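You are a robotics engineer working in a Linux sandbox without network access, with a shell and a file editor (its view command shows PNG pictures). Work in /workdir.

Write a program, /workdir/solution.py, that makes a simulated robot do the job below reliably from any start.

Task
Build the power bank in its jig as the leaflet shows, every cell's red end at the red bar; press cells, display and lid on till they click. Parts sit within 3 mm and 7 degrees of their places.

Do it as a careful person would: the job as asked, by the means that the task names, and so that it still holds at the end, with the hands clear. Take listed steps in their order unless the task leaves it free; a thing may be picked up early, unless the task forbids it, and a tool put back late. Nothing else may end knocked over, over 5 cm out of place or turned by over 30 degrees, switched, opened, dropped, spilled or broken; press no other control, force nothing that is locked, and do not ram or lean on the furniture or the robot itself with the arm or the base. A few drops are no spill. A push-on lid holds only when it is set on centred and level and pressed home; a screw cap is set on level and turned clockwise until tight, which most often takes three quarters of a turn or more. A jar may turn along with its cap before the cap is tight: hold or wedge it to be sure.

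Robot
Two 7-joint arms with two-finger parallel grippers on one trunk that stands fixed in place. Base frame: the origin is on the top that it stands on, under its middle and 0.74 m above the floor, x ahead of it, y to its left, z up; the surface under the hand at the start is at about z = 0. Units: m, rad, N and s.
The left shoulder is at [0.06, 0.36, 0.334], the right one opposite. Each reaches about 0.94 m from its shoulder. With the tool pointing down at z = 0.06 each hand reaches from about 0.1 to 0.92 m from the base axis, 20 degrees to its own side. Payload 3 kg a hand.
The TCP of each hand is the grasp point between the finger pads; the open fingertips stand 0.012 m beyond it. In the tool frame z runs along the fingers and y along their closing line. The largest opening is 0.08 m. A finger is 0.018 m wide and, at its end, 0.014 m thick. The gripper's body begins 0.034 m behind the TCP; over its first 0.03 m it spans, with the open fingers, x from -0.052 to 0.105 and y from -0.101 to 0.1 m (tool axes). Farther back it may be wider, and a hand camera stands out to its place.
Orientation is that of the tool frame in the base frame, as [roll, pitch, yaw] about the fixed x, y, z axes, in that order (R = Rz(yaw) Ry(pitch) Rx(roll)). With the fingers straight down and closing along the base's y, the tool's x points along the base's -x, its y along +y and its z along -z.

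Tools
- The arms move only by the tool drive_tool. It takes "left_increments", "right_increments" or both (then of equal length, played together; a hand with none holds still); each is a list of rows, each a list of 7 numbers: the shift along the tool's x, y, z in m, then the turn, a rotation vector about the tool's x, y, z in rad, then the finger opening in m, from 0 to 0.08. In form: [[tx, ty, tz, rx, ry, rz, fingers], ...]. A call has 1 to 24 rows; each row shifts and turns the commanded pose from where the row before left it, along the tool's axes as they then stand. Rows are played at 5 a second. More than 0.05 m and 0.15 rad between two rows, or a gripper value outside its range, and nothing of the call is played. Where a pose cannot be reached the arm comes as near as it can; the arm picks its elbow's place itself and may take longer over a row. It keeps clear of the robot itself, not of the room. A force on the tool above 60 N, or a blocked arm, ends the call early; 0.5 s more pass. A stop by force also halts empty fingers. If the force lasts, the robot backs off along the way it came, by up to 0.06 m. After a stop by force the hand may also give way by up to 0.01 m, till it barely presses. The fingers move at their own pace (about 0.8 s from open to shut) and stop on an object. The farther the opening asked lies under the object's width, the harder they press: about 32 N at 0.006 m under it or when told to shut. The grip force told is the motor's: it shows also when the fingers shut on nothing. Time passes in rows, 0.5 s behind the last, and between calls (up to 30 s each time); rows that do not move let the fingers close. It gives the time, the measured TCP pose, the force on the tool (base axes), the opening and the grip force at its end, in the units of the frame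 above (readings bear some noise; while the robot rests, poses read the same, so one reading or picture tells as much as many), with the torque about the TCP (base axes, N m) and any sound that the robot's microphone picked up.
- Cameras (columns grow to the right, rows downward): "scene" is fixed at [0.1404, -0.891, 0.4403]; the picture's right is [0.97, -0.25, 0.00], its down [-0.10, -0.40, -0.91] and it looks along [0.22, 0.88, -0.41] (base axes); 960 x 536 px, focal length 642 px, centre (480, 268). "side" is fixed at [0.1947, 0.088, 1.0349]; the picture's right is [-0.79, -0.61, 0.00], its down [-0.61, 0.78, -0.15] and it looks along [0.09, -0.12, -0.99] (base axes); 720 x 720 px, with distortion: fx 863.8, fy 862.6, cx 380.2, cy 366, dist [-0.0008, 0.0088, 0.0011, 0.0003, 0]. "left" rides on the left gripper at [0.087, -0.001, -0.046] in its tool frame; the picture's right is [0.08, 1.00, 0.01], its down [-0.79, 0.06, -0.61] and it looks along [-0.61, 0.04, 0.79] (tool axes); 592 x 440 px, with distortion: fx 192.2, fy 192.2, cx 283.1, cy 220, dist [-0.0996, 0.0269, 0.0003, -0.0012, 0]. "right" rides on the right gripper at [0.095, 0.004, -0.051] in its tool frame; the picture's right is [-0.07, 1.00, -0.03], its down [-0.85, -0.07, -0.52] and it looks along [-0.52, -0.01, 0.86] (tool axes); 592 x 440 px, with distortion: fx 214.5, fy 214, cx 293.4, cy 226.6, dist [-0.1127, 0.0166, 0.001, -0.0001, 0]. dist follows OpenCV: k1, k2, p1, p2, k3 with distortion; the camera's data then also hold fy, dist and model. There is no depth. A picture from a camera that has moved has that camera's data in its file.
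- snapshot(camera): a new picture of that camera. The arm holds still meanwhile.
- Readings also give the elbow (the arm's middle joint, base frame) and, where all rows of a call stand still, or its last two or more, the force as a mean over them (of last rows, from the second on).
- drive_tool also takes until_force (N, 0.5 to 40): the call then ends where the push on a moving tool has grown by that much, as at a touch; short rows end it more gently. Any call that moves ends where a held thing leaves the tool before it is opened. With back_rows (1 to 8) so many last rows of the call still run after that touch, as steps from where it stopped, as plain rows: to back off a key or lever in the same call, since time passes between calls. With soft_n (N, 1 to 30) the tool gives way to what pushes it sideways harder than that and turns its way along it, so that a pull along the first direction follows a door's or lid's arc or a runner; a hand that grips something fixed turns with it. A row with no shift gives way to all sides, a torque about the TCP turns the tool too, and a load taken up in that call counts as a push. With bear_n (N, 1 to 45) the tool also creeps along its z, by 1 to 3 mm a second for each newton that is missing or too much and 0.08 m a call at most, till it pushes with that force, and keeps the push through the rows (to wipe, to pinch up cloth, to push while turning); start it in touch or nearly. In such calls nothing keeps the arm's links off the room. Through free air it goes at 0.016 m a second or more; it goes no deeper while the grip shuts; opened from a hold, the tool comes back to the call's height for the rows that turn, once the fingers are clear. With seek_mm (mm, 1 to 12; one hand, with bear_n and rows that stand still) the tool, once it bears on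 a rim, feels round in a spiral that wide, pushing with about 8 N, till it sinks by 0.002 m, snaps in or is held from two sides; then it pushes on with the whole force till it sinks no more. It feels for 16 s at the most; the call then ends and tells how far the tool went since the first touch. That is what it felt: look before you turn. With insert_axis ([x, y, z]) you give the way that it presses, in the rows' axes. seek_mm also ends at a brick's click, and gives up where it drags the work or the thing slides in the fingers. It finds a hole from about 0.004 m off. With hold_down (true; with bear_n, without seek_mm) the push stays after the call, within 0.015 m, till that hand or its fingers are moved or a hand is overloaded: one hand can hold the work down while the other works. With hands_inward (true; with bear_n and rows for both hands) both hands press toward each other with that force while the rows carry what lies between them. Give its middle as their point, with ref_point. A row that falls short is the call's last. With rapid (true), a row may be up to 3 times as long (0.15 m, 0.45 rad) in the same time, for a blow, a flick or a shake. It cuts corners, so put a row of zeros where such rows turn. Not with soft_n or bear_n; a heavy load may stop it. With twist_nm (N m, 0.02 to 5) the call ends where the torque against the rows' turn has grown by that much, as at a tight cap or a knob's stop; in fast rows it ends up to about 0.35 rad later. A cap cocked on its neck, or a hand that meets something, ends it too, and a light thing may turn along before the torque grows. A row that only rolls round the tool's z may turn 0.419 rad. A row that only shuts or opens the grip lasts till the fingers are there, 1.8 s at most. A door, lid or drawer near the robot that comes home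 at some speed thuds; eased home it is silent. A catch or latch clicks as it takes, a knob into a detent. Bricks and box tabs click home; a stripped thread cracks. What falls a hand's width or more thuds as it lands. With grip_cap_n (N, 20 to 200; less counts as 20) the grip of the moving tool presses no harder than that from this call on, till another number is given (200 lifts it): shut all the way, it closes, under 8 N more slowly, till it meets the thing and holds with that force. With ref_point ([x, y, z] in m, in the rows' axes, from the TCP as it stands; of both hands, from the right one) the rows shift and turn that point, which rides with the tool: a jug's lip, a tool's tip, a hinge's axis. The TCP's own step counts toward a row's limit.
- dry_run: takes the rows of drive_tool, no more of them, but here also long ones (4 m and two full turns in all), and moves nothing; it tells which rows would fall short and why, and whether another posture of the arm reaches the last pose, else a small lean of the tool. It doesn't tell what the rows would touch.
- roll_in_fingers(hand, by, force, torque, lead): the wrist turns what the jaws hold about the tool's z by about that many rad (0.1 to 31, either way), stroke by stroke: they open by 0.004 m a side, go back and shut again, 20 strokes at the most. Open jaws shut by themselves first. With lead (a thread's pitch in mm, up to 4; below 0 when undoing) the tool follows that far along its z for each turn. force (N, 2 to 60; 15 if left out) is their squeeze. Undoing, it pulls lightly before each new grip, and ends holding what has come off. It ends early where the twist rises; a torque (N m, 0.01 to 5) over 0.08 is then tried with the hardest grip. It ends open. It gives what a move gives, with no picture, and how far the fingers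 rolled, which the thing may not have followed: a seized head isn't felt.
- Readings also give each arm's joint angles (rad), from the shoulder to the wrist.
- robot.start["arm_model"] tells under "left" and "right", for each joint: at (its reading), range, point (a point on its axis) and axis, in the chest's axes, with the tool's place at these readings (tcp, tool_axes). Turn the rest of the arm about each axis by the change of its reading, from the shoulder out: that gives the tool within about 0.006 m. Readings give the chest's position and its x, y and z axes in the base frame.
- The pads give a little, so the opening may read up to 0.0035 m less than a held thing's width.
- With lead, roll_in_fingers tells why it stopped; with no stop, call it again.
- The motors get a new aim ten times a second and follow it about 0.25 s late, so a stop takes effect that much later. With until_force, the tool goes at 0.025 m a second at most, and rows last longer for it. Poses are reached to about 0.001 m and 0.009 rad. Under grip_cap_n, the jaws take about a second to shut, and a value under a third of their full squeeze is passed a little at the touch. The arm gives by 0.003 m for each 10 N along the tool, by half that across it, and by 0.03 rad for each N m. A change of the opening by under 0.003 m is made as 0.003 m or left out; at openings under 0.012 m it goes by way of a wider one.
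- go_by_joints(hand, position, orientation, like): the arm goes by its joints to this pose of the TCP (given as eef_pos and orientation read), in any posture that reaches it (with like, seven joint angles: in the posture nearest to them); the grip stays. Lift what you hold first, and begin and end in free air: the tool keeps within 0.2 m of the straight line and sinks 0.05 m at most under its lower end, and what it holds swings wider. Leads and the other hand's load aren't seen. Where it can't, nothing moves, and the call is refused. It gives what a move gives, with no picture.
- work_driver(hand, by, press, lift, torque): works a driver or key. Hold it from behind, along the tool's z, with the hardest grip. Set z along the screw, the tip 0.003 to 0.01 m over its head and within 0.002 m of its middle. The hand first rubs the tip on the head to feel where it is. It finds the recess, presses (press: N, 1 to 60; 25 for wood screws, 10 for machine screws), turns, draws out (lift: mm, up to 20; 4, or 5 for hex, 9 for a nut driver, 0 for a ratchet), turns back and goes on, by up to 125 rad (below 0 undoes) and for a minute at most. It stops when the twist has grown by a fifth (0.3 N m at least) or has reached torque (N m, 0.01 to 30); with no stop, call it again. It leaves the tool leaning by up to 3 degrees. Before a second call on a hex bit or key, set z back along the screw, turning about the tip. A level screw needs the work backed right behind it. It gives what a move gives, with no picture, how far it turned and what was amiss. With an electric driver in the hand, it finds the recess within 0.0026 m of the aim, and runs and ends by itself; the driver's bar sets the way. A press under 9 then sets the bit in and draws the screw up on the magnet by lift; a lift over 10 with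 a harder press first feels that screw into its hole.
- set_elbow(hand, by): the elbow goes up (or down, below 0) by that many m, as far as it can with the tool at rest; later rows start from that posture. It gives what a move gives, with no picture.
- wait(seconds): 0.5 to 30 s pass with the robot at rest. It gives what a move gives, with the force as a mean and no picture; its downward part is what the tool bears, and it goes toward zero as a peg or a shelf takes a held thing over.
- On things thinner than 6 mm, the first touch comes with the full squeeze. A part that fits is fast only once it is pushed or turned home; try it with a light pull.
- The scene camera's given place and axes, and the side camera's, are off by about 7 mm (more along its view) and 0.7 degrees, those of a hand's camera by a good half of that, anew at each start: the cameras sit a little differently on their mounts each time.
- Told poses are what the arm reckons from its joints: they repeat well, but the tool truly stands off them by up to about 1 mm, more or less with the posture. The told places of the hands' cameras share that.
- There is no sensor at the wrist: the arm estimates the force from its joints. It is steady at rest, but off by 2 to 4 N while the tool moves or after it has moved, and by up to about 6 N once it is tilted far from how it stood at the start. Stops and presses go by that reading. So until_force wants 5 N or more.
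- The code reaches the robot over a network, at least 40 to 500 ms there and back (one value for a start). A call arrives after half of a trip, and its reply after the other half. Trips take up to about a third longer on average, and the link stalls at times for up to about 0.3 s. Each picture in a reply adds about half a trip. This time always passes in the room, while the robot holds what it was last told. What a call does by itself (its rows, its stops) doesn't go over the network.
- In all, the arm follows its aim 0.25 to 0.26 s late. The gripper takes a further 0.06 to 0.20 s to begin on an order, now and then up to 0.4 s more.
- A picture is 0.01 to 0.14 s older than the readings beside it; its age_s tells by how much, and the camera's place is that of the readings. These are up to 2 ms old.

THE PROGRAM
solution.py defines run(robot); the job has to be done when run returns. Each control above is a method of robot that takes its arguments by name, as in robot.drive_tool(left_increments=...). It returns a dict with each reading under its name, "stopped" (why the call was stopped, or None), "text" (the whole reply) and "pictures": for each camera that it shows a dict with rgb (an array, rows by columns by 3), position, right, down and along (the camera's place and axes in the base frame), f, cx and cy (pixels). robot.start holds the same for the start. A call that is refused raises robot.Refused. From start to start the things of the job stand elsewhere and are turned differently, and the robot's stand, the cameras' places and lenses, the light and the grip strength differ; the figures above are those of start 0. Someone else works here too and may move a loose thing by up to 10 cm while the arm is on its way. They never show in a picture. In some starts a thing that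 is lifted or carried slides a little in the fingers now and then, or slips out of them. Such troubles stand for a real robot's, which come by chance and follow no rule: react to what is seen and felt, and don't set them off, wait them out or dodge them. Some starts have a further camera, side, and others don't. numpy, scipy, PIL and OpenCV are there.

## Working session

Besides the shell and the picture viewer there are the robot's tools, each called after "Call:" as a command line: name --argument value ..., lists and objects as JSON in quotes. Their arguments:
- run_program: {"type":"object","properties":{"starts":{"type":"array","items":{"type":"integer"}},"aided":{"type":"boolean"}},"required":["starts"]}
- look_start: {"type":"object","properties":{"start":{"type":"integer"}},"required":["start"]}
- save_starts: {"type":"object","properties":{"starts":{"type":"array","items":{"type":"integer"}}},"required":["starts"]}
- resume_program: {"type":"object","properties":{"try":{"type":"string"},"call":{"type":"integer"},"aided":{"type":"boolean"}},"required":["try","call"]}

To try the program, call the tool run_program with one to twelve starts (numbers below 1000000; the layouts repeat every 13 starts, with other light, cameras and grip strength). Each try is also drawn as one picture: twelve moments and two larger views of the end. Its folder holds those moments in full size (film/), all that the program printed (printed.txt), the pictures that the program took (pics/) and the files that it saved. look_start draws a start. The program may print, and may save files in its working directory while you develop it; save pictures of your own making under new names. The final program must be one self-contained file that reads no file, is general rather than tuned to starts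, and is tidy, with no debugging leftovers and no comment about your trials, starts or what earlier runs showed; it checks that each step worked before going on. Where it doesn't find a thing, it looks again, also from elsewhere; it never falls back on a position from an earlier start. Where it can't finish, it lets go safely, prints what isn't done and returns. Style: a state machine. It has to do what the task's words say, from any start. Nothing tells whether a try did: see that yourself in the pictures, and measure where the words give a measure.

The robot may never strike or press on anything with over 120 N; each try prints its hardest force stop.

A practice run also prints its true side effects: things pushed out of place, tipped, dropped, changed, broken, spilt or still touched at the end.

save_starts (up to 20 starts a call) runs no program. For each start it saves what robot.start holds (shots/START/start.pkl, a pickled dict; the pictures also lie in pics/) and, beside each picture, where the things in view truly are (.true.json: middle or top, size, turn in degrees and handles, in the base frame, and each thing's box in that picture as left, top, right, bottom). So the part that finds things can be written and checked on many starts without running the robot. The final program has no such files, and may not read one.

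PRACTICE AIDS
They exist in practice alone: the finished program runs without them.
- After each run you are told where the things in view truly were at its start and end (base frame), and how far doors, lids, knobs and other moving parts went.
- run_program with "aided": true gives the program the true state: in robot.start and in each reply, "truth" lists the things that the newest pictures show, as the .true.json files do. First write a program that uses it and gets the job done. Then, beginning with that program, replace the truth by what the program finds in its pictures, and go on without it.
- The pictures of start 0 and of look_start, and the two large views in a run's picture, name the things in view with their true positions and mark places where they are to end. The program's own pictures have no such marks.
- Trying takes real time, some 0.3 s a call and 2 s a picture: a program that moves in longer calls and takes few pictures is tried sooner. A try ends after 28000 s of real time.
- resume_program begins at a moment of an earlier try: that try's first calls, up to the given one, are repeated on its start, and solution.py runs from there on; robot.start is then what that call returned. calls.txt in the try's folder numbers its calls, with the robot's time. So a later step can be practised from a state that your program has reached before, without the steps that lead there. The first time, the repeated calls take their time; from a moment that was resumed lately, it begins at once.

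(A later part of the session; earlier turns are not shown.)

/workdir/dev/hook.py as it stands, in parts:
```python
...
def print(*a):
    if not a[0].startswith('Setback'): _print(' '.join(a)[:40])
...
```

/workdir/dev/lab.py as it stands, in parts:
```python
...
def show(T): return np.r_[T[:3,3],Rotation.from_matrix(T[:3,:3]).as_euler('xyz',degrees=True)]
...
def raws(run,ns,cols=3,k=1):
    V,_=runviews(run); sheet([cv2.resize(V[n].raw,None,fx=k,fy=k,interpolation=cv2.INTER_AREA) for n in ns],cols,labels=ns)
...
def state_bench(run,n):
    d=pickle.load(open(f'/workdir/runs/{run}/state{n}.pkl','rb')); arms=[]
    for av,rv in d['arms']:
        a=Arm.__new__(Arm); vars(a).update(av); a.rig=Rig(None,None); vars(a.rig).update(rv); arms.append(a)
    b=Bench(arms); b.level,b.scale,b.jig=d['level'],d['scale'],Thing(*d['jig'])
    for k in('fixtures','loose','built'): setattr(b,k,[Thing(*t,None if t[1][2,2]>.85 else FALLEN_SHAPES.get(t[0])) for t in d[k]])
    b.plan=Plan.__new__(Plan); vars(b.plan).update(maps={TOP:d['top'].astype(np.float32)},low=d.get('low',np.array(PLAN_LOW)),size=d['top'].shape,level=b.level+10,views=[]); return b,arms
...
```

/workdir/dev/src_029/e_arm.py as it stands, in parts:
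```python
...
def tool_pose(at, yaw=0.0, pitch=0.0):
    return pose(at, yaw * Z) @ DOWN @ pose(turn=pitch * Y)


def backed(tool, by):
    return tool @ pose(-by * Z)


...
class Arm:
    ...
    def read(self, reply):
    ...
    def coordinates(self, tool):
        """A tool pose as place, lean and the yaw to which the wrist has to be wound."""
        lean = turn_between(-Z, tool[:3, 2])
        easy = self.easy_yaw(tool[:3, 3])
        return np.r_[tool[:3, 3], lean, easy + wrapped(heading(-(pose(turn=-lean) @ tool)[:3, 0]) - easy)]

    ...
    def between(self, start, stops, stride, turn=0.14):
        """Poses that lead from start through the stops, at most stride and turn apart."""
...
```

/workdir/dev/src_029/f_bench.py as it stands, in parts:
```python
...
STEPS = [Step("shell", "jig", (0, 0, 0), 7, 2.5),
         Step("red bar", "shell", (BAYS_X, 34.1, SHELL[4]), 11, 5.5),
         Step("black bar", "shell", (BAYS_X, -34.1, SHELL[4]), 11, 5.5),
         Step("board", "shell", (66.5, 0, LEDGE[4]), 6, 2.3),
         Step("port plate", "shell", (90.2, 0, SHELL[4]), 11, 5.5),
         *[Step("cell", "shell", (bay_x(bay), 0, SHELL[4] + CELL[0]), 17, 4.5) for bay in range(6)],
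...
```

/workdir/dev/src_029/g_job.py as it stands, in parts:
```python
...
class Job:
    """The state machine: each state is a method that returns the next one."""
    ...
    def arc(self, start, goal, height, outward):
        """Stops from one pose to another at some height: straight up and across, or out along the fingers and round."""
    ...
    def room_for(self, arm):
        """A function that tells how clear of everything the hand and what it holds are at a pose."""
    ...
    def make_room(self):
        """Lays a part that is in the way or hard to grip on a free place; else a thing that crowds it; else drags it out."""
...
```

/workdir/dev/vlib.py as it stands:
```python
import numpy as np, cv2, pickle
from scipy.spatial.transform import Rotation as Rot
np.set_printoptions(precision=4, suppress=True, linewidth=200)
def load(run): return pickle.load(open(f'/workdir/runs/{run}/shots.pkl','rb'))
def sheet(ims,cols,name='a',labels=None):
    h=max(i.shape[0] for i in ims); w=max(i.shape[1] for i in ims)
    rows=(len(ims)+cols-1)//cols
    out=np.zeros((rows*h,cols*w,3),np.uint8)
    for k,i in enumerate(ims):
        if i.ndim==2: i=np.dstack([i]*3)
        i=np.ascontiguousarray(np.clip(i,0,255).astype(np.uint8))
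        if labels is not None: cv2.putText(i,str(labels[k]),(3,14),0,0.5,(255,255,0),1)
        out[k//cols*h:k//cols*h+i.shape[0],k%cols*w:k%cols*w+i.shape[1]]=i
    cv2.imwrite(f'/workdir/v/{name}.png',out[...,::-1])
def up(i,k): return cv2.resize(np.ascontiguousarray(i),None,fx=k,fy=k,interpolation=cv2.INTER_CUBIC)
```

```bash
cd /workdir && cat dev/lab.py; cat dev/t69.py; cat mk.sh; ls dev | head -120; cat dev/hook.py 2>/dev/null | head -150
```

```text
import glob, pickle, sys, time, os
from vlib import sheet, up, load
for _f in sorted(glob.glob('/workdir/src/*.py')): exec(compile(open(_f).read(),_f,'exec'))
np.set_printoptions(precision=2, suppress=True, linewidth=200)
def mkviews(S,model):
    rigs={h:Rig(model[h],pose((0,0,334))) for h in ('left','right')}
    V=[]
    for s in S:
        v=View(s,rigs[s['hand']],s['q'],1000*s['gap']); v.rig.camera=inverse(pose(1000*np.array(s['p']),Rotation.from_euler('xyz',s['rpy']).as_rotvec()))@v.told; v.correct(); v.tag=s['tag']; v.truth=s.get('truth'); V.append(v)
    return V,rigs
def overlay(t,v,others=(),n=400,reach=2,pad=8):
    e=Edges(t,v,reach,others)
    if not e.count: return np.zeros((n,n,3),np.uint8)
    uv=v.project(t.place(e.point))[0]; c=(uv.min(0)+uv.max(0))/2; r=np.ptp(uv,axis=0).max()/2+pad; k=n/(2*r)
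    im=cv2.warpAffine(v.raw,np.array([[k,0,n/2-k*c[0]],[0,k,n/2-k*c[1]]]),(n,n),flags=cv2.INTER_CUBIC)
    im=np.clip(im*(230/max(np.percentile(im,99.5),1)),0,255).astype(np.uint8)
    for p,ok in zip(uv,e.agree()): cv2.circle(im,tuple(np.round(16*((p-c)*k+n/2)).astype(int)),20,(0,255,255) if ok else (255,0,255),-1,cv2.LINE_AA,4)
    return im
def show(T): return np.r_[T[:3,3],Rotation.from_matrix(T[:3,:3]).as_euler('xyz',degrees=True)]
def flat(x,y,z,yaw): return pose((x,y,z),(0,0,np.radians(yaw)))
KIND={'power bank shell':'shell','red contact bar':'red bar','black contact bar':'black bar','power bank board':'board','port plate':'port plate','cell strap':'strap','lamp reflector':'reflector','power button':'button','round cell':'cell','charge display':'display','power bank lid':'lid'}
def truth_things(truth):
    sc=[t for t in truth if t['name'] in('power bank shell','power bank lid')][0]['size'][0]*1000/186.8; out=[]
    for t in truth:
        if t['name'] in KIND:
            th=Thing(KIND[t['name']],flat(*(1000*np.array(t['centre'])),t['yaw']),sc); th.pose[:3,3]-=th.middle-th.pose[:3,3]; th.tilt=t['tilt']; out.append(th)
    return out
def surveyed(run):
    S=load(run); V,rigs=mkviews(S,S[0]['arm_model'])
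    for r in rigs.values(): balance_colours(r,V)
    f=f'/workdir/runs/{run}/cal.pkl'
    if not os.path.exists(f):
        P=calibrate_by_landmarks(V,list(rigs.values())); pickle.dump((P,[r.error for r in rigs.values()]),open(f,'wb'))
    P,E=pickle.load(open(f,'rb'))
    for r,e in zip(rigs.values(),E): r.error=e
    for v in V: v.correct()
    return V,rigs,P,truth_things(max((v.truth for v in V),key=lambda tr:sum(t['name'] in KIND for t in tr)))
LAY=[0,1,2,3,5,6,7,8,9,10,11,12]
def runviews(run):
    """views of a dev run, keyed by call number; rigs hold the last calibration"""
    d=glob.glob(f'/workdir/runs/{run}*')[0]; R=pickle.load(open(d+'/rigs.pkl','rb')); rigs={h:Rig(*R[h]) for h in R}; S=[]
    with open(d+'/views.pkl','rb') as f:
        while True:
            try: S.append(pickle.load(f))
            except Exception: break
    for s in S: r=rigs[s['hand']]; r.error,r.camera,r.balance=s['rig']
    class L(dict):
        def __missing__(self,n):
            s=self.S[n]; p=dict(s['pic']); p['rgb']=cv2.imdecode(p['png'],1); v=self[n]=View(p,rigs[s['hand']],s['q'],s['gap']); v.s=s; v.n=n; v.raw=p['rgb']
            v.things=[Thing(*t) for t in s['things']]; v.part=s['part'] and next((t for t in v.things if t.kind==s['part'][0] and np.allclose(t.pose,s['part'][1])),Thing(*s['part']))
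            return v
    V=L(); V.S={s['n']:s for s in S}
    for r in rigs.values():
        b=r.balance; own=[V[s['n']] for s in [s for s in S if rigs[s['hand']] is r][:15]]
        if own: balance_colours(r,own)
    return V,rigs
class FakeRobot:
    def __init__(s,k): s.start=pickle.load(open(f'/workdir/shots/{k}/start.pkl','rb'))
def offline_bench(k):
    arms=[Arm(FakeRobot(k),n) for n in('right','left')]; b=Bench(arms); f=f'/workdir/runs/005_start{k}/bench.pkl'
    if not os.path.exists(f):
        V,rigs,P,T=surveyed(f'005_start{k}'); plan=Plan(V,6); b.find_fixtures(plan); b.find_jig(plan); calibrate_by_edges([b.jig],V,list(rigs.values())); b.measure(); b.find_parts(plan)
        t=lambda t:(t.kind,t.pose,t.scale); pickle.dump((t(b.jig),[t(x) for x in b.fixtures],[t(x) for x in b.loose]),open(f,'wb'))
    j,F,L=pickle.load(open(f,'rb')); b.jig=Thing(*j); b.measure(); b.fixtures=[Thing(*x) for x in F]; b.loose=[Thing(*x) for x in L]
    for x in b.loose: x.pose=levelled(x)
    return b,arms
def crop(v,p,mm,n=420,pts=()):
    p=np.array(p,float); c=v.project(p)[0]; r=v.focus[0]*mm/np.linalg.norm(v.eye-p); kk=n/(2*r)
    im=cv2.warpAffine(v.raw,np.array([[kk,0,n/2-kk*c[0]],[0,kk,n/2-kk*c[1]]]),(n,n),flags=cv2.INTER_CUBIC)
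    im=np.clip(im*(240/max(1,np.percentile(im,99))),0,255).astype(np.uint8)
    for q in pts: cv2.circle(im,tuple(np.round((v.project(q)[0]-c)*kk+n/2).astype(int)),1,(255,0,0),-1)
    return im
def moved(run,a=0,b=1e9,least=3):
    V,_=runviews(run); last={}
    for n,s in V.S.items():
        for x in s['truth'] or []:
            c=np.array(x['centre'])*1000; L=last.setdefault(x['name'],[])
            if not any(np.linalg.norm(c-o)<least for o in (L if 'cell' in x['name'] and 'strap' not in x['name'] or 'mat' in x['name'] else L[-1:])):
                L.append(c)
                if a<=n<=b and (x['name'] in KIND or 'mat' in x['name'] or 'jig' in x['name']): print(n,s['state'],x['name'],c.astype(int),x['tilt'],x['yaw'])
def raws(run,ns,cols=3,k=1):
    V,_=runviews(run); sheet([cv2.resize(V[n].raw,None,fx=k,fy=k,interpolation=cv2.INTER_AREA) for n in ns],cols,labels=ns)
def survey_views(run):
    V,rigs=runviews(run); ns=[n for n,s in V.S.items() if s['state']=='survey']; S=V.S[max(ns)]
    late=next(s for n,s in V.S.items() if n>max(ns)); jig=Thing(*late['things'][0]); level=jig.pose[2,3]-8*jig.scale
    T=[]
    for n in ns[:30]:
        for x in V.S[n]['truth'] or []:
            c=1000*np.array(x['centre'])
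            if x['name'] in KIND and not any(k==KIND[x['name']] and np.linalg.norm(c-o)<12 for k,o,_ in T): T.append((KIND[x['name']],c,x['yaw']))
    return [V[n] for n in ns[:30]],jig,level,T
def planim(p,im=None):
    im=np.clip(p.rgb*1.3,0,255) if im is None else np.dstack([im*255]*3)
    return im.astype(np.uint8)[::-1,::-1]
def state_bench(run,n):
    d=pickle.load(open(f'/workdir/runs/{run}/state{n}.pkl','rb')); arms=[]
    for av,rv in d['arms']:
        a=Arm.__new__(Arm); vars(a).update(av); a.rig=Rig(None,None); vars(a.rig).update(rv); arms.append(a)
    b=Bench(arms); b.level,b.scale,b.jig=d['level'],d['scale'],Thing(*d['jig'])
    for k in('fixtures','loose','built'): setattr(b,k,[Thing(*t,None if t[1][2,2]>.85 else FALLEN_SHAPES.get(t[0])) for t in d[k]])
    b.plan=Plan.__new__(Plan); vars(b.plan).update(maps={TOP:d['top'].astype(np.float32)},low=d.get('low',np.array(PLAN_LOW)),size=d['top'].shape,level=b.level+10,views=[]); return b,arms
def face(v,t,o,u,w,k=8):
    """picture rectified on a face of a thing: origin o, half spans u, w (part axes)"""
    u,w=np.array(u,float),np.array(w,float); a,b=(np.linspace(-1,1,int(2*k*np.linalg.norm(x))+1) for x in(u,w))
    P=t.place(np.array(o,float)+a[None,:,None]*u-b[:,None,None]*w); im=v.colours(v.project(P)[0])
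    return np.clip(im*240/np.percentile(im,99),0,255).astype(np.uint8)
exec(open('lab.py').read())
import re
def offline(run,n,k):
  b,arms=state_bench(run,n); j=Job.__new__(Job); j.bench,j.arms,j.steps,j.aside,j.tried,j.hold,j.arm,j.effort,j.presses,j.lost=b,arms,STEPS[k:],None,[],None,arms[0],0,0,None
  j.use=lambda a:None
  for a in arms: a.reaches=lambda *a:True; a.aim=tool_pose((370, 460 * a.side, 380), -a.side * np.pi / 2)
  for part in [t for t in b.loose if t.kind==j.step.kind]: print(run,n,part.kind,show(part.pose).round(),'fallen',part.fallen,'jig-local',b.jig.local(part.middle).round(),sorted((round(t.distances(part.corners()).min()),t.kind) for t in part.besides(b.parts)+b.fixtures)[:2])
  t0=time.time(); s=j.next_step
  try:
    while s!=j.approach and s.__name__ in('next_step','make_room'): s=s()
  except Setback as e: print('    ->',e,f'{time.time()-t0:.0f}s'); return
  m=j.move if s==j.approach else None
  print('    ->',s.__name__,m and (j.part.kind,m.arm.name,round(m.cost,1),round(m.grip.width,1),np.array(m.grip.at),m.pick[:3,3].round(),m.arm.coordinates(m.pick)[[3,4,6]],j.aside is not None and j.aside[:2,3].round()),f'{time.time()-t0:.0f}s')
if __name__=='__main__':
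 for run in sys.argv[1:]:
  done=set()
  for l in open(f'/workdir/runs/{run}/log.txt'):
    if l.startswith('== step'): n=int(re.search(r'call (\d+)',l)[1]); k=int(l.split()[2])
    if 'no hand gets' in l and k not in done: done.add(k); offline(run,n,k)
#!/bin/bash
# ./mk.sh [until] [resume state file]   -> dev solution;   ./mk.sh final -> clean solution
cd /workdir
if [ "$1" = final ]; then cat src/*.py > solution.py; else cat src/*.py dev/hook.py > solution.py; echo "UNTIL=${1:-99}; RESUME='$2'" >> solution.py; [ -n "$3" ] && cat $3 >> solution.py; fi
python -c "exec(open('solution.py').read())" && wc -l solution.py
F.sh
L.sh
audit.py
ba0.py
ba1.py
cal004.pkl
cams004.pkl
dims.py
drops.py
e1.py
e2.py
e3.py
e4.py
e5.py
e6.py
e60.py
e61.py
e62.py
e63.py
ed.py
hook.py
joints.pkl
lab.py
m0.py
old020.py
p1.py
p2.py
p3.py
p4.py
prof.py
src_013
src_017
src_018
src_019
src_020
src_020b
src_022
src_023
src_029
sum.py
t1.py
t10.py
t11.py
t12.py
t13.py
t14.py
t15.py
t16.py
t17.py
t18.py
t19.py
t2.py
t20.py
t21.py
t22.py
t23.py
t24.py
t25.py
t26.py
t27.py
t28.py
t3.py
t30.py
t31.py
t32.py
t4.py
t40.py
t41.py
t42.py
t43.py
t44.py
t45.py
t5.py
t50.py
t51.py
t52.py
t53.py
t53o.py
t54.py
t55.py
t56.py
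t57.py
t6.py
t60.py
t61.py
t62.py
t63.py
t64.py
t65.py
t66.py
t67.py
t68.py
t69.py
t7.py
t70.py
t71.py
t72.py
t73.py
t74.py
t75.py
t8.py
t9.py
tracks.pkl
vlib.py
x1.py
x2.py
x3.py
x4.py
xlib.py


# ======================================================================= DEV ONLY
import time, pickle, os, copy, traceback, faulthandler, resource
np.set_printoptions(precision=2, suppress=True, linewidth=220)
_LOG=None; _T0=time.time()
_print=print
def log(*a): _print(*a,file=_LOG,flush=True)
def print(*a):
    if not a[0].startswith('Setback'): _print(' '.join(a)[:40])
def show(T): return np.r_[T[:3,3],Rotation.from_matrix(T[:3,:3]).as_euler('xyz',degrees=True)]
def dshow(a,b):
    d=difference(inverse(b)@a,np.eye(4)); return np.r_[d[:3],np.degrees(d[3:])]
DROPS={}; _RNG=None
def _sabotage(k):
    j=_JOB
    if _STATE!='bring' or j.aside is not None or j.pecks or j.hold is None or not DROPS.get(j.part.kind) or len(next(v for x,v in k.items() if x.endswith('increments')))<5: return False
    DROPS[j.part.kind]-=1; return True
def SETUP(job): pass
class Proxy:
    def __init__(s,r): s.r=r; s.start=r.start; s.Refused=r.Refused; s.n=0; s.truth=None; s.t={}
    def __getattr__(s,name):
        def call(**k):
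            if name=='drive_tool' and _sabotage(k):
                key=next(x for x in k if x.endswith('increments')); rows=k[key]; i=_RNG.integers(1,len(rows)); rows=[list(x) for x in rows[:i+3]]
                for x in rows[i:]: x[6]=min(.08,_JOB.width/1000+.012)
                s.r.drive_tool(**{key:rows}); r=dict(s.r.drive_tool(**{key:[[0]*7]*3})); s.n+=2; r['stopped']='SABOTAGE: the held thing left the tool'
                log(f'    [{s.n}] sabotage left the tool at',np.round(1000*np.array(r[key.replace('increments','eef_pos')]))); return r
            t=time.time(); s.n+=1; r=getattr(s.r,name)(**k); s.t[name]=s.t.get(name,0)+time.time()-t
            if r.get('truth'): s.truth=r['truth']
            if name=='drive_tool':
                extra=[l for l in r['text'].split('\n') if not l.startswith(('left_','right_','chest','clock','left joints','right joints'))]
                extra=[l for l in extra if 'as much as was asked' not in l and not l.startswith('stops so far')]
                if extra: log(f'    [{s.n}]',' / '.join(extra)[:400])
            if name=='go_by_joints' and s.t.get('gj')!=s.n-1: log(f'    [{s.n}] unwind from',np.array(k['like']))
            if name=='go_by_joints': s.t['gj']=s.n
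            if name=='dry_run':
                bad=[f'{k}: {v}' for k,v in r.items() if 'fall short' in k]
                if bad and s.t.setdefault('bad',0)<60: s.t['bad']+=1; log(f'    [{s.n}] dry',bad[0][:200])
            return r
        return call
def _wrap(cls,name,after):
    f=getattr(cls,name)
    def g(self,*a,**k): return after(f,self,*a,**k)
    g.__name__=name; setattr(cls,name,g)
def _thing(t): return (t.kind,t.pose.copy(),t.scale)
def _unthing(kind,at,scale): return Thing(kind,at,scale,None if at[2,2]>.85 else FALLEN_SHAPES.get(kind))
def _stray(f,b,last,views,within):
    t0=time.process_time(); t=f(b,last,views,within); tr=_JOB.robot.truth or []
    c=[(np.round(1000*np.array(x['centre'])),x['tilt']) for x in tr if KIND.get(x['name'])==last.kind and all(u.kind!=last.kind or np.linalg.norm(u.middle-1000*np.array(x['centre']))>8 for u in b.parts)]
    log(f'    stray {last.kind} [{views[0].n}] within {within}:',t and t.middle,t and f'tilt {np.degrees(np.arccos(t.pose[2,2].clip(-1,1))):.0f} share {agreement(t,nearest_views(views,t.middle),b.parts)[0]:.2f}','TRUE',*[f'{a} {b}' for a,b in c],f'{time.process_time()-t0:.0f}s'); return t
def _take(f,j,move,hand):
    log('    take',move.arm.name,f'grip {move.grip.width:.0f} at {move.grip.at[0]:.0f} cost {move.cost:.1f}',move.arm.coordinates(move.pick)); h=f(j,move,hand); log('    taken',dshow(h,move.hold),f'gap {move.arm.gap:.1f}',move.arm.force); return h
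def _look(f,arm):
    r=arm.robot.snapshot(camera=arm.name); p=r['pictures'][arm.name]; v=arm.view(p); v.n=arm.robot.n; j=_JOB; _LAST[:]=_LAST[-3:]+[v]
    q={k:x for k,x in p.items() if k!='rgb'}; q['png']=cv2.imencode('.png',p['rgb'])[1]
    pickle.dump(dict(pic=q,hand=arm.name,q=arm.joints,gap=arm.gap,n=v.n,state=_STATE,kind=j.part.kind if j.part else None,step=len(STEPS)-len(j.steps),hold=j.hold,truth=r.get('truth'),
        rig=(arm.rig.error,arm.rig.camera,arm.rig.balance),things=[_thing(t) for t in j.bench.parts],part=j.part and _thing(j.part)),_VIEWS); _VIEWS.flush()
    if j.hold is not None and r.get('truth'):
        t=j.part.at(v.tool@j.hold); c=[x for x in r['truth'] if KIND.get(x['name'])==t.kind]
        if c:
            x=min(c,key=lambda x:np.linalg.norm(1000*np.array(x['centre'])-t.middle)); d=1000*np.array(x['centre'])-t.middle
            if np.abs(d).max()>1.6 or (x['tilt']>1 and t.kind!='cell'): log(f'    [{v.n}] TRUTH off',d@v.tool[:3,:3],'tilt',x['tilt'])
    return v
KIND={'power bank shell':'shell','red contact bar':'red bar','black contact bar':'black bar','power bank board':'board','port plate':'port plate','cell strap':'strap','lamp reflector':'reflector','power button':'button','round cell':'cell','charge display':'display','power bank lid':'lid'}
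_wrap(Arm,'look',_look); _wrap(Bench,'find_stray',_stray); _wrap(Job,'take_over',_take)
def _feel(f,arm,*stops,**k):
    r=f(arm,*stops,**k)
    if 'until_force' in k or 'bear_n' in k or (_STATE=='press' and k.get('stride',9)<2):
        log(f'    [{arm.robot.n}] {"seek" if "bear_n" in k else "feel"}',difference(arm.pose,raised(_JOB.seated_tool,_JOB.move.drop) if _STATE=='insert' else stops[-1])[:3],f'z {arm.pose[2,3]:.2f} F',arm.force,f'gap {arm.gap:.2f}')
    return r
_wrap(Arm,'feel',_feel)
def _home(f,arm,T,*a,**k):
    n=arm.robot.n; f(arm,T,*a,**k); log('    home',arm.robot.n-n,difference(arm.pose,T)*(1,1,1,1e3,1e3,1e3))
_wrap(Arm,'home_in',_home)
def _sight(f,j,part,views,*a,**k):
    p=part.pose; r=f(j,part,views,*a,**k); log('    sight',[v.n for v in views],dshow(part.pose,p),np.array([agreement(part,[v],j.bench.parts)[0] for v in views]),f'foot {part.corners()[:,2].min()-j.bench.level:.2f}'); return r
_wrap(Job,'sight',_sight)
def _refit(f,j,views,*a,**k):
    B=[t for t in j.bench.built if t.kind in('shell','board')]; P=[t.pose for t in B]; r=f(j,views,*a,**k)
    if B: log('    base',[v.n for v in views],*[x for t,p in zip(B,P) for x in (dshow(t.pose,p)[[0,1,5]],round(agreement(t,views,j.bench.parts)[0],2))])
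_wrap(Job,'refit_assembly',_refit)
def _inseat(f,j,part):
    r=f(j,part)
    if _STATE=='check': log('    verdict',r,np.array(j.off_seat(part)),'felt',j.felt_home,f'share {agreement(part,_LAST[-2:],j.bench.parts)[0]:.2f}')
    return r
_wrap(Job,'in_seat',_inseat); _LAST=[]
def _save(job):
    b=job.bench
    pickle.dump(dict(level=b.level,scale=b.scale,jig=_thing(b.jig),fixtures=[_thing(t) for t in b.fixtures],loose=[_thing(t) for t in b.loose],built=[_thing(t) for t in b.built],left=len(job.steps),arm=job.arms.index(job.arm),
        arms=[({k:v for k,v in vars(a).items() if k not in('robot','rig')},vars(a.rig)) for a in job.arms],n=job.robot.n,low=b.plan.low,top=b.plan.maps[TOP].astype(np.float16)),open(f'state{job.robot.n}.pkl','wb'))
def _load(robot,path):
    d=pickle.load(open(path,'rb')); arms=iter(d['arms']); init=Arm.__init__
    def fake(a,robot,name):
        av,rv=next(arms); vars(a).update(av); a.robot=robot; a.rig=Rig(None,None); vars(a.rig).update(rv)
    Arm.__init__=fake; job=Job(robot); Arm.__init__=init; b=job.bench
    b.level,b.scale,b.jig=d['level'],d['scale'],Thing(*d['jig'])
    for k in('fixtures','loose','built'): setattr(b,k,[_unthing(*t) for t in d[k]])
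    b.plan=Plan.__new__(Plan); vars(b.plan).update(maps={TOP:d['top'].astype(np.float32)},low=d.get('low',np.array(PLAN_LOW)),size=d['top'].shape,level=b.level+10,views=[])
    job.steps=STEPS[len(STEPS)-d['left']:]; job.arm=job.arms[d['arm']]; robot.n=d['n']
    return job
def run(robot):
    global _LOG,_VIEWS,_JOB,_STATE,_RNG
    _RNG=np.random.default_rng(int(sum(p['rgb'].sum() for p in robot.start.get('pictures',{}).values())))
    _LOG=open('log.txt','w'); _VIEWS=open('views.pkl','wb'); robot=Proxy(robot); faulthandler.enable(_LOG)
    job=_JOB=Job(robot) if not RESUME else _load(robot,RESUME)
    pickle.dump({a.name:(a.rig.model,a.rig.chest) for a in job.arms},open('rigs.pkl','wb'))
    def state(f,j):
        global _STATE
        _STATE=f.__name__
        if _STATE=='next_step' and j.bench.jig:
            _save(j); log(f'== step {len(STEPS)-len(j.steps)} {j.steps[0].kind if j.steps else ""} call {robot.n} t {time.time()-_T0:.0f} cpu {time.process_time():.0f} mb {resource.getrusage(0).ru_maxrss//1024}')
            if len(STEPS)-len(j.steps)>=UNTIL: return None
        h=j.hold
        try: r=f(j)
        except (Setback,robot.Refused) as e: log(f'  !! {_STATE} [{robot.n}]',e); raise
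        except Exception: log(f'  !! {_STATE} [{robot.n}] the code EXCEPTION',traceback.format_exc()); _print('EXCEPTION'); raise
        if _STATE=='survey':
            log(f'  scale {j.bench.scale:.4f} level {j.bench.level:.2f}','missing',[k for k in KIT if j.bench.missing(k)],[(t.kind,t.pose[:2,3].round()) for t in j.bench.fixtures[3:]],show(j.bench.jig.pose))
        elif _STATE=='approach' and j.move: log('  approach',j.arm.name,f'grip {j.move.grip.width:.0f} at {j.move.grip.at[0]:.0f} cost {j.move.cost:.1f} drop {j.move.drop:.1f}',j.move.pick[:3,3].round(),j.arm.coordinates(j.move.pick)[[3,4,6]],j.arm.coordinates(j.move.place)[[3,4,6]])
        elif _STATE=='grasp' and j.hold is not None: log('  grasp',f'gap-width {j.arm.gap-j.part.scale*j.move.grip.width:.2f} hold',show(DOWN@j.hold))
        elif h is not None and j.hold is not None and h is not j.hold: log(' ',_STATE,'hold change',difference(j.hold,h)*(1,1,1,57.3,57.3,57.3))
        elif _STATE not in('next_step','insert','press','check','start'): log(' ',_STATE,'->',r and r.__name__)
        return r
    names=[n for n in list(vars(Job))]; names=names[names.index('start'):]
    for n in names:
        if not n.startswith('_'): _wrap(Job,n,state)
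    if RESUME: job.start=job.next_step
    SETUP(job)
    try: job.run()
    except Exception: log(traceback.format_exc()); raise
    finally: log('END left',len(job.steps),'calls',robot.n,f't {time.time()-_T0:.0f}',{k:round(v) for k,v in robot.t.items()})
```

```bash
cd /workdir/dev && cat > t80.py <<'E'
exec(open('lab.py').read())
run='029_start99'
b,arms=state_bench(run,709); j=Job.__new__(Job); j.bench,j.arms,j.steps,j.aside,j.tried,j.hold,j.arm,j.effort,j.presses,j.lost=b,arms,STEPS[12:],None,[],None,arms[0],0,0,None
j.use=lambda a:None
for t in b.parts+b.fixtures: print(t.kind,show(t.pose).round(1))
for a in arms: a.reaches=lambda *a:True; a.aim=tool_pose((370, 460 * a.side, 380), -a.side * np.pi / 2); print(a.opening)
j.part=next(t for t in b.loose if t.kind=='lid')
s=j.make_room(); m=j.move; print(s.__name__,j.part.kind,m.arm.name,m.cost,m.grip,show(m.pick),m.arm.coordinates(m.pick),show(j.aside))
room=j.room_for(m.arm); print('bite',j.bite)
for back in (0,4,8,12,j.bite+7,20,25,30,40): print(back,room(backed(m.pick,back)))
for outward in (0,170,70):
  for goal in (m.pick,backed(m.pick,j.bite+7)):
    stops=j.arc(m.arm.aim,goal,70,outward); print(outward,[round(room(t),1) for t in m.arm.between(stops[0],stops[1:-1],30,.25)], round(room(stops[0]),1))
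raws(run,[699,702],2)
E
python t80.py
```

```text
jig [322.9 -69.8   4.1   0.   -0.  -94.9]
shell [322.7 -69.8   4.1   0.   -0.  -95. ]
red bar [361.  -47.5   6.2   0.   -0.  -95. ]
black bar [288.9 -41.2   6.2   0.   -0.  -95. ]
board [ 316.2 -140.8   13.5    0.    -0.   -94.9]
port plate [ 314.4 -165.1    6.2    0.    -0.   -95. ]
cell [330.1  14.1  15.9   0.    0.  -95. ]
cell [328.   -9.3  15.9   0.    0.  -95. ]
cell [326.  -32.6  15.9   0.    0.  -95. ]
cell [323.9 -56.   15.9   0.   -0.3 -95. ]
cell [321.9 -79.4  15.9   0.   -0.1 -95. ]
cell [ 319.9 -102.7   15.9    0.    -0.1  -95. ]
strap [325.  -44.3  25.5  -0.    0.   85. ]
lid [ 261.3 -409.8   -2.    -0.    -0.   -56.9]
reflector [ 435.2 -415.7   -4.9    0.     0.     0. ]
button [ 548.9 -294.9   -4.3   -0.    -0.     0.2]
trunk [0. 0. 0. 0. 0. 0.]
foot [  60.1 -360.2    0.     0.     0.     0. ]
foot [ 60.1 359.8   0.    0.    0.    0. ]
leaflet [546.7  19.    1.2  60.   -0.  -94.4]
neighbours [ 500.3 -589.3    1.2   -0.    -0.   -94.4]
22.0
22.78390242363734
approach lid right 5.676906607028985 Grip(at=(0, 0, 17.0), across=array([0., 1., 0.]), width=13.6, room=6, cost=0, roll=1, side=array([0., 0., 1.])) [ 262.17 -411.19   28.38  180.     28.65  -56.89] [ 262.17 -411.19   28.38    0.42    0.27   -0.      2.15] [442.   -81.14  -4.38   0.     0.   -96.99]
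bite 12.098316610831404
0 0.3199272363541738
4 3.7834602672232878
8 3.78346026722325
12 3.375055590333318
19.098316610831404 0.6743065636878782
20 0.33123641492557
25 -1.5711505697040593
30 -3.4735375543338023
40 -5.650265501398962
0 [np.float64(9.5), np.float64(9.5), np.float64(9.5), np.float64(9.5), np.float64(9.5), np.float64(9.5), np.float64(9.5), np.float64(9.5), np.float64(9.5), np.float64(9.5), np.float64(9.5), np.float64(8.6)] 9.5
0 [np.float64(9.5), np.float64(9.5), np.float64(9.5), np.float64(9.5), np.float64(9.5), np.float64(9.5), np.float64(9.5), np.float64(9.5), np.float64(9.5), np.float64(9.5), np.float64(9.5), np.float64(0.7)] 9.5
170 [np.float64(9.5), np.float64(9.5), np.float64(9.5), np.float64(9.5), np.float64(9.5), np.float64(9.5), np.float64(9.5), np.float64(9.5), np.float64(9.5), np.float64(9.5), np.float64(7.6), np.float64(-4.7), np.float64(-18.0), np.float64(-32.3), np.float64(-26.5), np.float64(-17.8), np.float64(-12.6), np.float64(-3.5)] 9.5
170 [np.float64(9.5), np.float64(9.5), np.float64(9.5), np.float64(9.5), np.float64(9.5), np.float64(9.5), np.float64(9.5), np.float64(9.5), np.float64(9.5), np.float64(9.5), np.float64(7.6), np.float64(-4.7), np.float64(-18.0), np.float64(-32.3), np.float64(-26.5), np.float64(-17.8), np.float64(-12.6), np.float64(-3.5)] 9.5
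70 [np.float64(9.5), np.float64(9.5), np.float64(9.5), np.float64(9.5), np.float64(9.5), np.float64(9.5), np.float64(9.5), np.float64(8.4), np.float64(9.5), np.float64(9.5), np.float64(9.5), np.float64(8.1), np.float64(-4.4), np.float64(-11.6), np.float64(-24.6), np.float64(-17.0), np.float64(-9.4), np.float64(-3.5)] 9.5
70 [np.float64(9.5), np.float64(9.5), np.float64(9.5), np.float64(9.5), np.float64(9.5), np.float64(9.5), np.float64(9.5), np.float64(8.4), np.float64(9.5), np.float64(9.5), np.float64(9.5), np.float64(8.1), np.float64(-4.4), np.float64(-11.6), np.float64(-24.6), np.float64(-17.0), np.float64(-9.4), np.float64(-3.5)] 9.5
```

View /workdir/v/a.png

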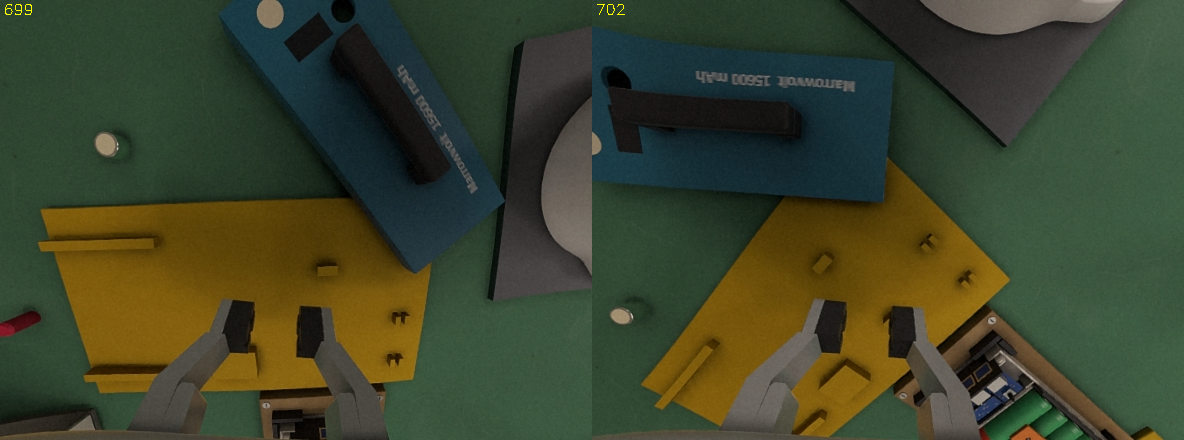

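```bash
cd /workdir && grep -n -i -A10 "def foot\|def trunk\|\"foot\"" src/b_shapes.py | head -60; grep -l "" runs/*/log.txt | while read f; do s=$(echo $f | sed 's/.*start\([0-9]*\).*/\1/'); if [ $((s%13)) = 8 ]; then echo $f $(grep -A4 "make_room -> approach" $f | grep -i "no clear\|approach right grip 14" | head -2 | tr '\n' ' ' | cut -c1-200); fi; done
```

```text
152:def trunk_shape():
153-    """The post between the arms, in base axes."""
154-    s = Shape(0)
155-    s.post(58, 12)
156-    s.post(53, 80)
157-    s.solid((-110, -30, 80), (102, 30, 128))
158-    s.solid((-200, -25, 128), (45, 25, 300))
159-    return s.done()
160-
161-
162:def foot_shape():
163-    s = Shape(0)
164-    s.post(82, 60, 8)
165-    s.post(76, 300, 8)
166-    return s.done()
167-
168-
169-def neighbours_shape():
170-    """The wall and the work places next door. The origin is where the row of leaflets meets the bench's right end."""
171-    s = Shape(0)
172-    s.solid((-1500, 180, 0), (900, 900, 1200))
--
387:SHAPES = {"leaflet": leaflet_shape(), "trunk": trunk_shape(), "foot": foot_shape(),
388-          "neighbours": neighbours_shape(), "jig": jig_shape(), "shell": shell_shape(),
389-          "red bar": bar_shape(RED, 1), "black bar": bar_shape(BLACK, -1),
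390-          "board": board_shape(), "port plate": plate_shape(), "cell": cell_shape(), "strap": strap_shape(),
391-          "button": button_shape(), "reflector": reflector_shape(), "display": display_shape(), "lid": lid_shape()}
392-# The parts that can fall over, with the edges that show from any side.
393-FALLEN_SHAPES = {"red bar": fallen_bar_shape(RED, 1), "black bar": fallen_bar_shape(BLACK, -1),
394-                 "port plate": fallen_plate_shape(), "button": button_shape(),
395-                 "reflector": fallen_reflector_shape(), "display": fallen_display_shape()}
396-ROUND = ("button", "reflector")
runs/013_start8/log.txt
runs/017_start21/log.txt
runs/018_start34/log.txt approach right grip 14 at 0 cost 9.5 drop 0.0 [ 261. -410. 27.] [-0.15 0.24 2.13] [ 0. -0. 1.43]
runs/019_start47/log.txt
runs/020_start60/log.txt
runs/022_start73/log.txt approach right grip 14 at 0 cost 4.3 drop 0.0 [ 260. -412. 28.] [0.29 0.19 2.14] [ 0.35 -0.04 1.44]
runs/023_start86/log.txt approach right grip 14 at 0 cost 4.3 drop 0.0 [ 261. -411. 28.] [0.29 0.19 2.14] [ 0.35 -0.04 1.44]
runs/029_start99/log.txt !! approach [707] the right hand has no clear way !! approach [851] the right hand has no clear way
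```

```bash
cd /workdir && cat src/d_find.py
```

```text
# ---------------------------------------------------------------------------------- finding things

PLAN_LOW, PLAN_HIGH, GRAIN = (10, -700), (760, 700), 1.6
SURE = 0.45     # the agreement at which a thing counts as seen


def ramp(value, start, end):
    return np.clip((value - start) / (end - start), 0, 1)


def colour_maps(rgb):
    """How well each pixel passes for each colour, from 0 to 1. TOP is the bench top's colour."""
    hue, strength, light = cv2.split(cv2.cvtColor(np.maximum(rgb, 0).astype(np.float32), cv2.COLOR_RGB2HSV))

    def hued(start, end, soft):
        return ramp(np.abs((hue - (start + end) / 2 + 180) % 360 - 180), (end - start) / 2 + soft, (end - start) / 2)

    return {WHITE: ramp(strength, 0.32, 0.2) * ramp(light, 65, 100),
            BLACK: ramp(light, 115, 30),
            RED: hued(-15, 26, 8) * ramp(strength, 0.4, 0.55) * ramp(light, 40, 60),
            BLUE: hued(198, 235, 10) * ramp(strength, 0.3, 0.45),
            YELLOW: hued(35, 58, 6) * ramp(strength, 0.45, 0.65),
            WOOD: hued(12, 50, 10) * ramp(strength, 0.15, 0.25) * ramp(strength, 0.6, 0.5),
            TOP: hued(115, 185, 10) * ramp(strength, 0.12, 0.22) * ramp(light, 30, 50)}


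class Plan:
    """The bench from straight above, put together from pictures, as a map for each colour."""

    def __init__(self, views, level):
        self.views, self.level = views, level
        eyes = np.array([view.eye for view in views])
        reaches = 1.6 * (eyes[:, 2:] - level)
        self.low = np.maximum((eyes[:, :2] - reaches).min(0), PLAN_LOW)
        self.size = np.int32((np.minimum((eyes[:, :2] + reaches).max(0), PLAN_HIGH) - self.low) / GRAIN)
        total, green, weight = (np.zeros((*self.size, *depth), np.float32) for depth in ((3,), (), ()))
        for view, reach in zip(views, reaches):
            low, high = self.index(view.eye[:2] - reach), self.index(view.eye[:2] + reach)
            for row in range(low[0], high[0], 64):
                strip = np.s_[row:min(row + 64, high[0] + 1), low[1]:high[1] + 1]
                places = self.places(np.dstack(np.mgrid[strip]))
                pixels, seen = view.project(places)
                steep = (seen & ~view.covered(places)) * unit(view.eye - places)[..., 2] ** 16
                colours = view.colours(pixels) * steep[..., None]
                total[strip] += colours
                green[strip] += colours @ view.rig.green
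                weight[strip] += steep
        rgb = total / np.maximum(weight, 1e-30)[..., None]
        self.maps = colour_maps(rgb)
        self.maps[GREEN] = self.maps[TOP] * np.sqrt(ramp(green / (total[..., 1] + 1e-30), 0.03, 0.4))
        light = rgb.max(-1)
        around = cv2.morphologyEx(light, cv2.MORPH_CLOSE, np.ones((15, 15)))
        self.maps[BLACK] = ramp(light / (around + 1), 0.85, 0.6) * (weight > 0)

    def index(self, at):
        cell = np.rint((at - self.low) / GRAIN).astype(np.int32)
        return tuple(np.clip(cell[..., k], 0, self.size[k] - 1) for k in range(2))

    def places(self, cells):
        return np.insert(self.low + GRAIN * cells, 2, self.level, axis=-1)

    def bare_spots(self, stride):
        return self.places(stride * np.argwhere(self.maps[TOP][::stride, ::stride] > 0.5))

    def matches(self, pattern, scale, yaws, least=0.35):
        """Places and turns, best first, where the maps look like a pattern."""
        colour, _, points = pattern[0]
        centre = points.mean(0)
        size = np.abs(points - centre).max(0)
        stride = 3 if size.max() > 80 else 2 if size.max() > 20 else 1
        near = cv2.blur(self.maps[colour], (2 * int(size.prod() ** 0.5 / GRAIN) + 1,) * 2)[::stride, ::stride] > 0.15
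        cells, steps = stride * np.argwhere(near), np.array([self.size[1], 1])
        spots, starts, best, turn = self.places(cells), cells @ steps, np.zeros(len(cells)), np.zeros(len(cells))
        for yaw in yaws:
            axes, score = scale / GRAIN * pose(turn=yaw * Z)[:2, :2], np.zeros(len(cells))
            for colour, weight, points in pattern:
                offsets = np.rint((points - centre) @ axes.T).astype(int) @ steps
                score += weight * self.maps[colour].take(offsets[:, None] + starts, mode="clip").mean(0)
            turn[score > best], best = yaw, np.maximum(score, best)
        while len(best) and best.max() > least:
            i = best.argmax()
            at = pose(spots[i], turn[i] * Z)
            yield carry(at, np.r_[-scale * centre, 0]), turn[i], best[i]
            best[(np.abs((spots - spots[i]) @ at[:3, :2]) < np.maximum(9, 0.6 * size)).all(1)] = -1

    def erase(self, corners, colours=range(TOP)):
        outline = cv2.convexHull(np.rint((corners[:, :2] - self.low) / GRAIN).astype(np.int32)[:, ::-1].copy())
        for colour in colours:
            cv2.fillConvexPoly(self.maps[colour], outline, 0)


def area(x, y, at=(0, 0)):
    """Points that fill a rectangle of these half sizes."""
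    spans = [np.linspace(-half, half, int(np.clip(half / 2 + 1.6, 1, 9))) for half in (x, y)]
    return np.array(list(itertools.product(*spans))) + at


def border(x, y, beyond=0):
    """Points along the sides of a rectangle of these half sizes, or so far beyond them."""
    return np.array([point for side in (1, -1) for s in np.linspace(-0.9, 0.9, 5)
                     for point in ((side * (x + beyond), s * y), (s * x, side * (y + beyond)))])


def circle(radius):
    turns = np.arange(12) * np.pi / 6
    return radius * np.c_[np.cos(turns), np.sin(turns)]


def patch_of(colour, x, y, inset):
    inner = max(x - inset, 0), max(y - inset, 0)
    return [(colour, 1, border(*inner)), (colour, -1, border(*inner, 2 * inset))]


def turns(stop, step):
    return np.radians(np.arange(0, stop, step))


# What each thing looks like in a plan, as (colour, weight, points), and the turns that are tried.
PATTERNS = {
    "leaflet": ([(WHITE, 0.6, area(195, 0, (0, 7))), (WHITE, -0.6, area(195, 0, (0, -9)))]
                + [(WHITE, weight, area(0, 15, (side * x, 30))) for side in (1, -1)
                   for weight, x in ((0.2, 203), (-0.2, 240))], turns(80, 2) - np.radians(130)),
    "jig": (patch_of(WOOD, *JIG_PLATE[:2], 6)
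            + [(BLACK, 0.25, area(4, 1, (x, y))) for x in (-86, 86) for y in (-41.5, 41.5)], turns(180, 3)),
    "lid": (patch_of(BLUE, *LID[:2], 6) + [(BLUE, -0.4, area(30, 0))], turns(180, 4)),
    "shell": (patch_of(WHITE, *SHELL[:2], 5), turns(180, 4)),
    "board": ([(BLUE, 0.7, area(8, 20, (-9, 2))), (WHITE, 0.3, area(3, 10, (12, -9))), (BLUE, -1, border(25, 31))],
              turns(360, 8)),
    "strap": (patch_of(RED, *STRAP[:2], 4), turns(180, 4)),
    "cell": ([(RED, 0.5, area(5, 1, (0, 27))), (RED, -0.4, border(10, 5, 5) + (0, 27)), (TOP, 0.15, area(4, 22, (0, -6))),
              (GREEN, 0.45, area(4, 22, (0, -6))), (GREEN, -0.4, border(13, 37))], turns(360, 5)),
    "red bar": (patch_of(RED, *BAR[:2], 5), turns(180, 2)),
    "black bar": (patch_of(BLACK, *BAR[:2], 5), turns(180, 2)),
    "port plate": (patch_of(BLACK, *PLATE[:2], 5) + [(TOP, -0.4, area(0, PLATE[1] - 5))], turns(180, 4)),
    "display": ([(BLACK, 0.3, area(3, 8)), (WHITE, -0.5, area(3, 8)), (WHITE, 0.7, border(6.6, 12.5)),
                 (WHITE, -0.7, border(6.6, 12.5, 5))], turns(180, 9)),
    "reflector": ([(WHITE, 1, circle(4)), (WHITE, -1, circle(11)), (BLUE, -0.3, circle(11))], turns(1, 1)),
    "button": ([(RED, 1, circle(2.5)), (RED, -1, circle(9)), (WHITE, -0.3, circle(9))], turns(1, 1)),
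}
TWO_WAYS = ("jig", "lid", "shell", "red bar", "black bar", "port plate")    # a plan doesn't tell their ends apart
HALF_TURN = pose(turn=np.pi * Z)


def likeness(thing, views, others=()):
    """From -1 to 1: how well the colours at the thing's marks bear out which way round it is."""
    marks, votes = thing.shape.marks, []
    points = thing.place(marks[:, :3])
    for view in views if len(marks) else ():
        pixels, shows = view.project(points)
        shows &= (dot(marks[:, 3:6], unit(thing.local(view.eye) - marks[:, :3])) > 0.3) & ~view.behind_gripper(points)
        for other in thing.besides(others) if shows.any() else ():
            shows &= ~other.hides(points, view.eye, 0.3)
        maps = colour_maps(view.colours(pixels[None]))
        votes += [marks[i, 7] * (2 * maps[marks[i, 6]][0, i] - 1) for i in np.flatnonzero(shows)]
    return sum(votes) / (len(votes) + 1)


def nearest_views(views, at, count=8):
    showing = [view for view in views if view.project(at)[1] and not view.behind_gripper(at[None])[0]]
    return sorted(showing, key=lambda view: np.linalg.norm(view.eye - at))[:count]


def levelled(thing):
    """The thing's pose without a turn that doesn't show or a tilt that is too slight to be real."""
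    axes = thing.pose[:3, :3]
    if thing.kind == "cell":
        across = unit(np.cross(axes[:, 1], Z))
        axes = np.c_[across, axes[:, 1], np.cross(across, axes[:, 1])]
    elif thing.kind in ROUND and abs(axes[2, 2]) < 0.85:
        across = unit(np.cross(axes[:, 2], Z))
        axes = np.c_[np.cross(across, axes[:, 2]), across, axes[:, 2]]
    up = axes[2].copy()
    size, top = thing.shape.size, np.abs(up).argmax()
    up[(np.abs(up) * np.hypot(size, size[top]) < 3.6) & (np.arange(3) != top)] = 0
    axes = pose(turn=turn_between(axes @ up, Z))[:3, :3] @ axes
    return pose(thing.middle, Rotation.from_matrix(axes).as_rotvec()) @ pose(-thing.scale * thing.shape.middle)


def best_fit(guesses, views, others=(), tilt=0.1):
    """Fits rough guesses of one thing to the pictures. Returns the best one and its agreement."""
    rated = []
    for thing in guesses:
        near = nearest_views(views, thing.middle)
        if near:
            reaches = (8, 5, 3, 1.5, 1.5) if thing.radius > 90 else (3, 2, 1.5, 1.5)
            if thing.radius <= 90:
                slide(thing, near[:6], lattice((6, 4), (6, 4), (6, 3), (0, 0), (0, 0), (0, 0)), others)
            fit(thing, near, stiffness((6, 6, 6), (tilt, tilt, 0.1)), others=others, reaches=reaches)
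            share = agreement(thing, near, others)[0]
            rated.append((share + 0.5 * likeness(thing, views, others), share, thing))
    _, share, thing = max(rated, key=lambda entry: entry[0], default=(0, 0, guesses[0]))
    return thing, share


def sightings(kind, plan, scales, level, others=(), tries=6):
    """The things of a kind that the plan suggests, each with its agreement, best first."""
    pattern, yaws = PATTERNS[kind]
    found = []
    for at, yaw, score in itertools.islice(plan.matches(pattern, np.mean(scales), yaws), tries):
        ways = (np.eye(4), HALF_TURN) if kind in TWO_WAYS else (np.eye(4),)
        guesses = [Thing(kind, pose((*at[:2], level - SHAPES[kind].low[2]), yaw * Z) @ way, scale)
                   for scale in scales for way in ways]
        thing, share = best_fit(guesses, plan.views, others, tilt=0.005 if kind == "jig" else 0.15)
        found.append((share + score, thing, share))
    apart = []
    for _, thing, share in sorted(found, key=lambda entry: -entry[0]):
        if all(np.linalg.norm(thing.middle - other.middle) > 12 for other, _ in apart):
            apart.append((thing, share))
    return apart


# Quarter turns from upright to the other ways in which a part can lie or lean, as far as their outlines differ.
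FALLS = {"red bar": (X, -X, X / 3, -X / 3), "black bar": (X, -X, X / 3, -X / 3), "port plate": (Y, Y / 3, -Y / 3),
         "display": (2 * X, X, Y), "reflector": (X,), "button": (X,), "strap": (Y / 5,), "cell": (X / 4, -X / 4)}


def pattern_of(thing):
    """What a thing that lies at the origin looks like in a plan, and the turns to try."""
    point, _, out, colour = thing.shape.seen_from(thing.local(1e4 * Z))
    point, out = thing.place(point)[:, :2], unit(out @ thing.pose[:2, :3].T)
    return ([(own, sign * np.mean(colour == own), (point + by * out)[colour == own][::1 + len(point) // 35])
             for own in np.unique(colour) for sign, by in ((1, -1.5), (-1, 4))], turns(360, min(280 / thing.radius, 20)))


def evidence(thing, views, others=()):
    """The length of edge that the thing explains in a picture, beyond what chance would."""
    share, count = agreement(thing, views, others)
    return (share - 0.35 + 0.3 * min(likeness(thing, views, others), 0)) * count * thing.shape.usual_spacing / max(len(views), 1)


def right_way_round(thing, views, others=(), tilt=1e-4):
    """Of the thing and its half turns, which have the same outline, the one that explains the most."""
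    ways = [thing] + [thing.turned(np.pi * axis) for axis in ((X, Y, Z) if thing.fallen else (Z,))]
    for way in ways:
        fit(way, views, stiffness((2, 2, 2), (tilt, tilt, 0.1)), others=others, reaches=(2, 1.5, 1.5))
    return max(ways, key=lambda way: evidence(way, views, others) * (1.03 if way is thing else 1))


def ends_mistaken(part, views):
    """Whether a round part is the other way up than thought. The button has a dark socket, the reflector a cream lens."""
    votes = 0
    for view, out in itertools.product(views, (1, -1)):
        points = part.place(np.insert(np.r_[circle(0.8), circle(3.9)], 2, part.shape.high[2] * (out > 0), axis=1))
        pixels, shows = view.project(points)
        if shows.all() and unit(part.local(view.eye))[2] * out > 0.35 and not view.behind_gripper(points).any():
            (middle, _, _), (red, _, blue) = np.median(view.colours(pixels[None]).reshape(2, -1, 3), axis=1)
            if part.kind == "button":
                votes += out * np.sign(0.8 * red - middle)
            else:
                votes += out * (-3 if 0.7 * red < blue < 0.895 * red else 1)
    return votes > 0


def guesses_at(last, plans, within, count=4):
    """Rough places of a lost part on each of its faces, by plans at several heights."""
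    yield last
    for fall in (0 * X, *FALLS.get(last.kind, ())):
        rest = pose(turn=fall * np.pi / 2) @ pose(-last.scale * last.shape.middle)
        model = Thing(last.kind, rest, last.scale, FALLEN_SHAPES.get(last.kind))
        pattern, yaws = pattern_of(model) if np.abs(fall).max() > 0.5 else PATTERNS[last.kind]
        matches = [match for plan in plans for match in itertools.islice(plan.matches(pattern, last.scale, yaws, 0.15), 60)]
        taken = []
        for at, yaw, _ in sorted(matches, key=lambda match: -match[2]):
            apart = all(np.linalg.norm((at - old) * (1, 1, 0.4)) > 10 for old in taken)
            if apart and len(taken) < count and np.linalg.norm((at - last.middle)[:2]) < within:
                taken.append(at)
                for way in (0, np.pi):
                    placed = pose(at - model.corners()[:, 2].max() / 2 * Z, (yaw + way) * Z) @ rest
                    for shape in {model.shape, model.shape if fall.any() else SHAPES[last.kind]}:
                        yield Thing(last.kind, placed, last.scale, shape)


def strays(last, plans, within, others=()):
    """Where and how a lost part may lie now. A bar's long edges look alike, so it is taken to have kept its heading."""
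    for guess, tilt in itertools.product(guesses_at(last, plans, within), (1e-4, 0.2)):
        thing, views = guess.at(guess.pose), nearest_views(plans[0].views, guess.middle, 5)
        if tilt > 0.1:
            shake(thing, views, others)
        else:
            slide(thing, views, lattice((4.5, 3), (4.5, 3), (8, 4), (0, 0), (0, 0), (2 / thing.radius, 1)), others)
        fit(thing, views, stiffness((4, 4, 4), (tilt, tilt, 0.2)), others=others, reaches=(3, 2, 1.5))
        if len(views) > 1 and agreement(thing, views, others)[0] > 0.3:
            slide_lengthwise(thing, views, others)
            thing = right_way_round(thing, views, others, tilt)
            end_for_end = "bar" in last.kind and not thing.upright and thing.pose[:3, 0] @ last.pose[:3, 0] < 0
            yield thing.turned(np.pi * Y) if end_for_end else thing
```

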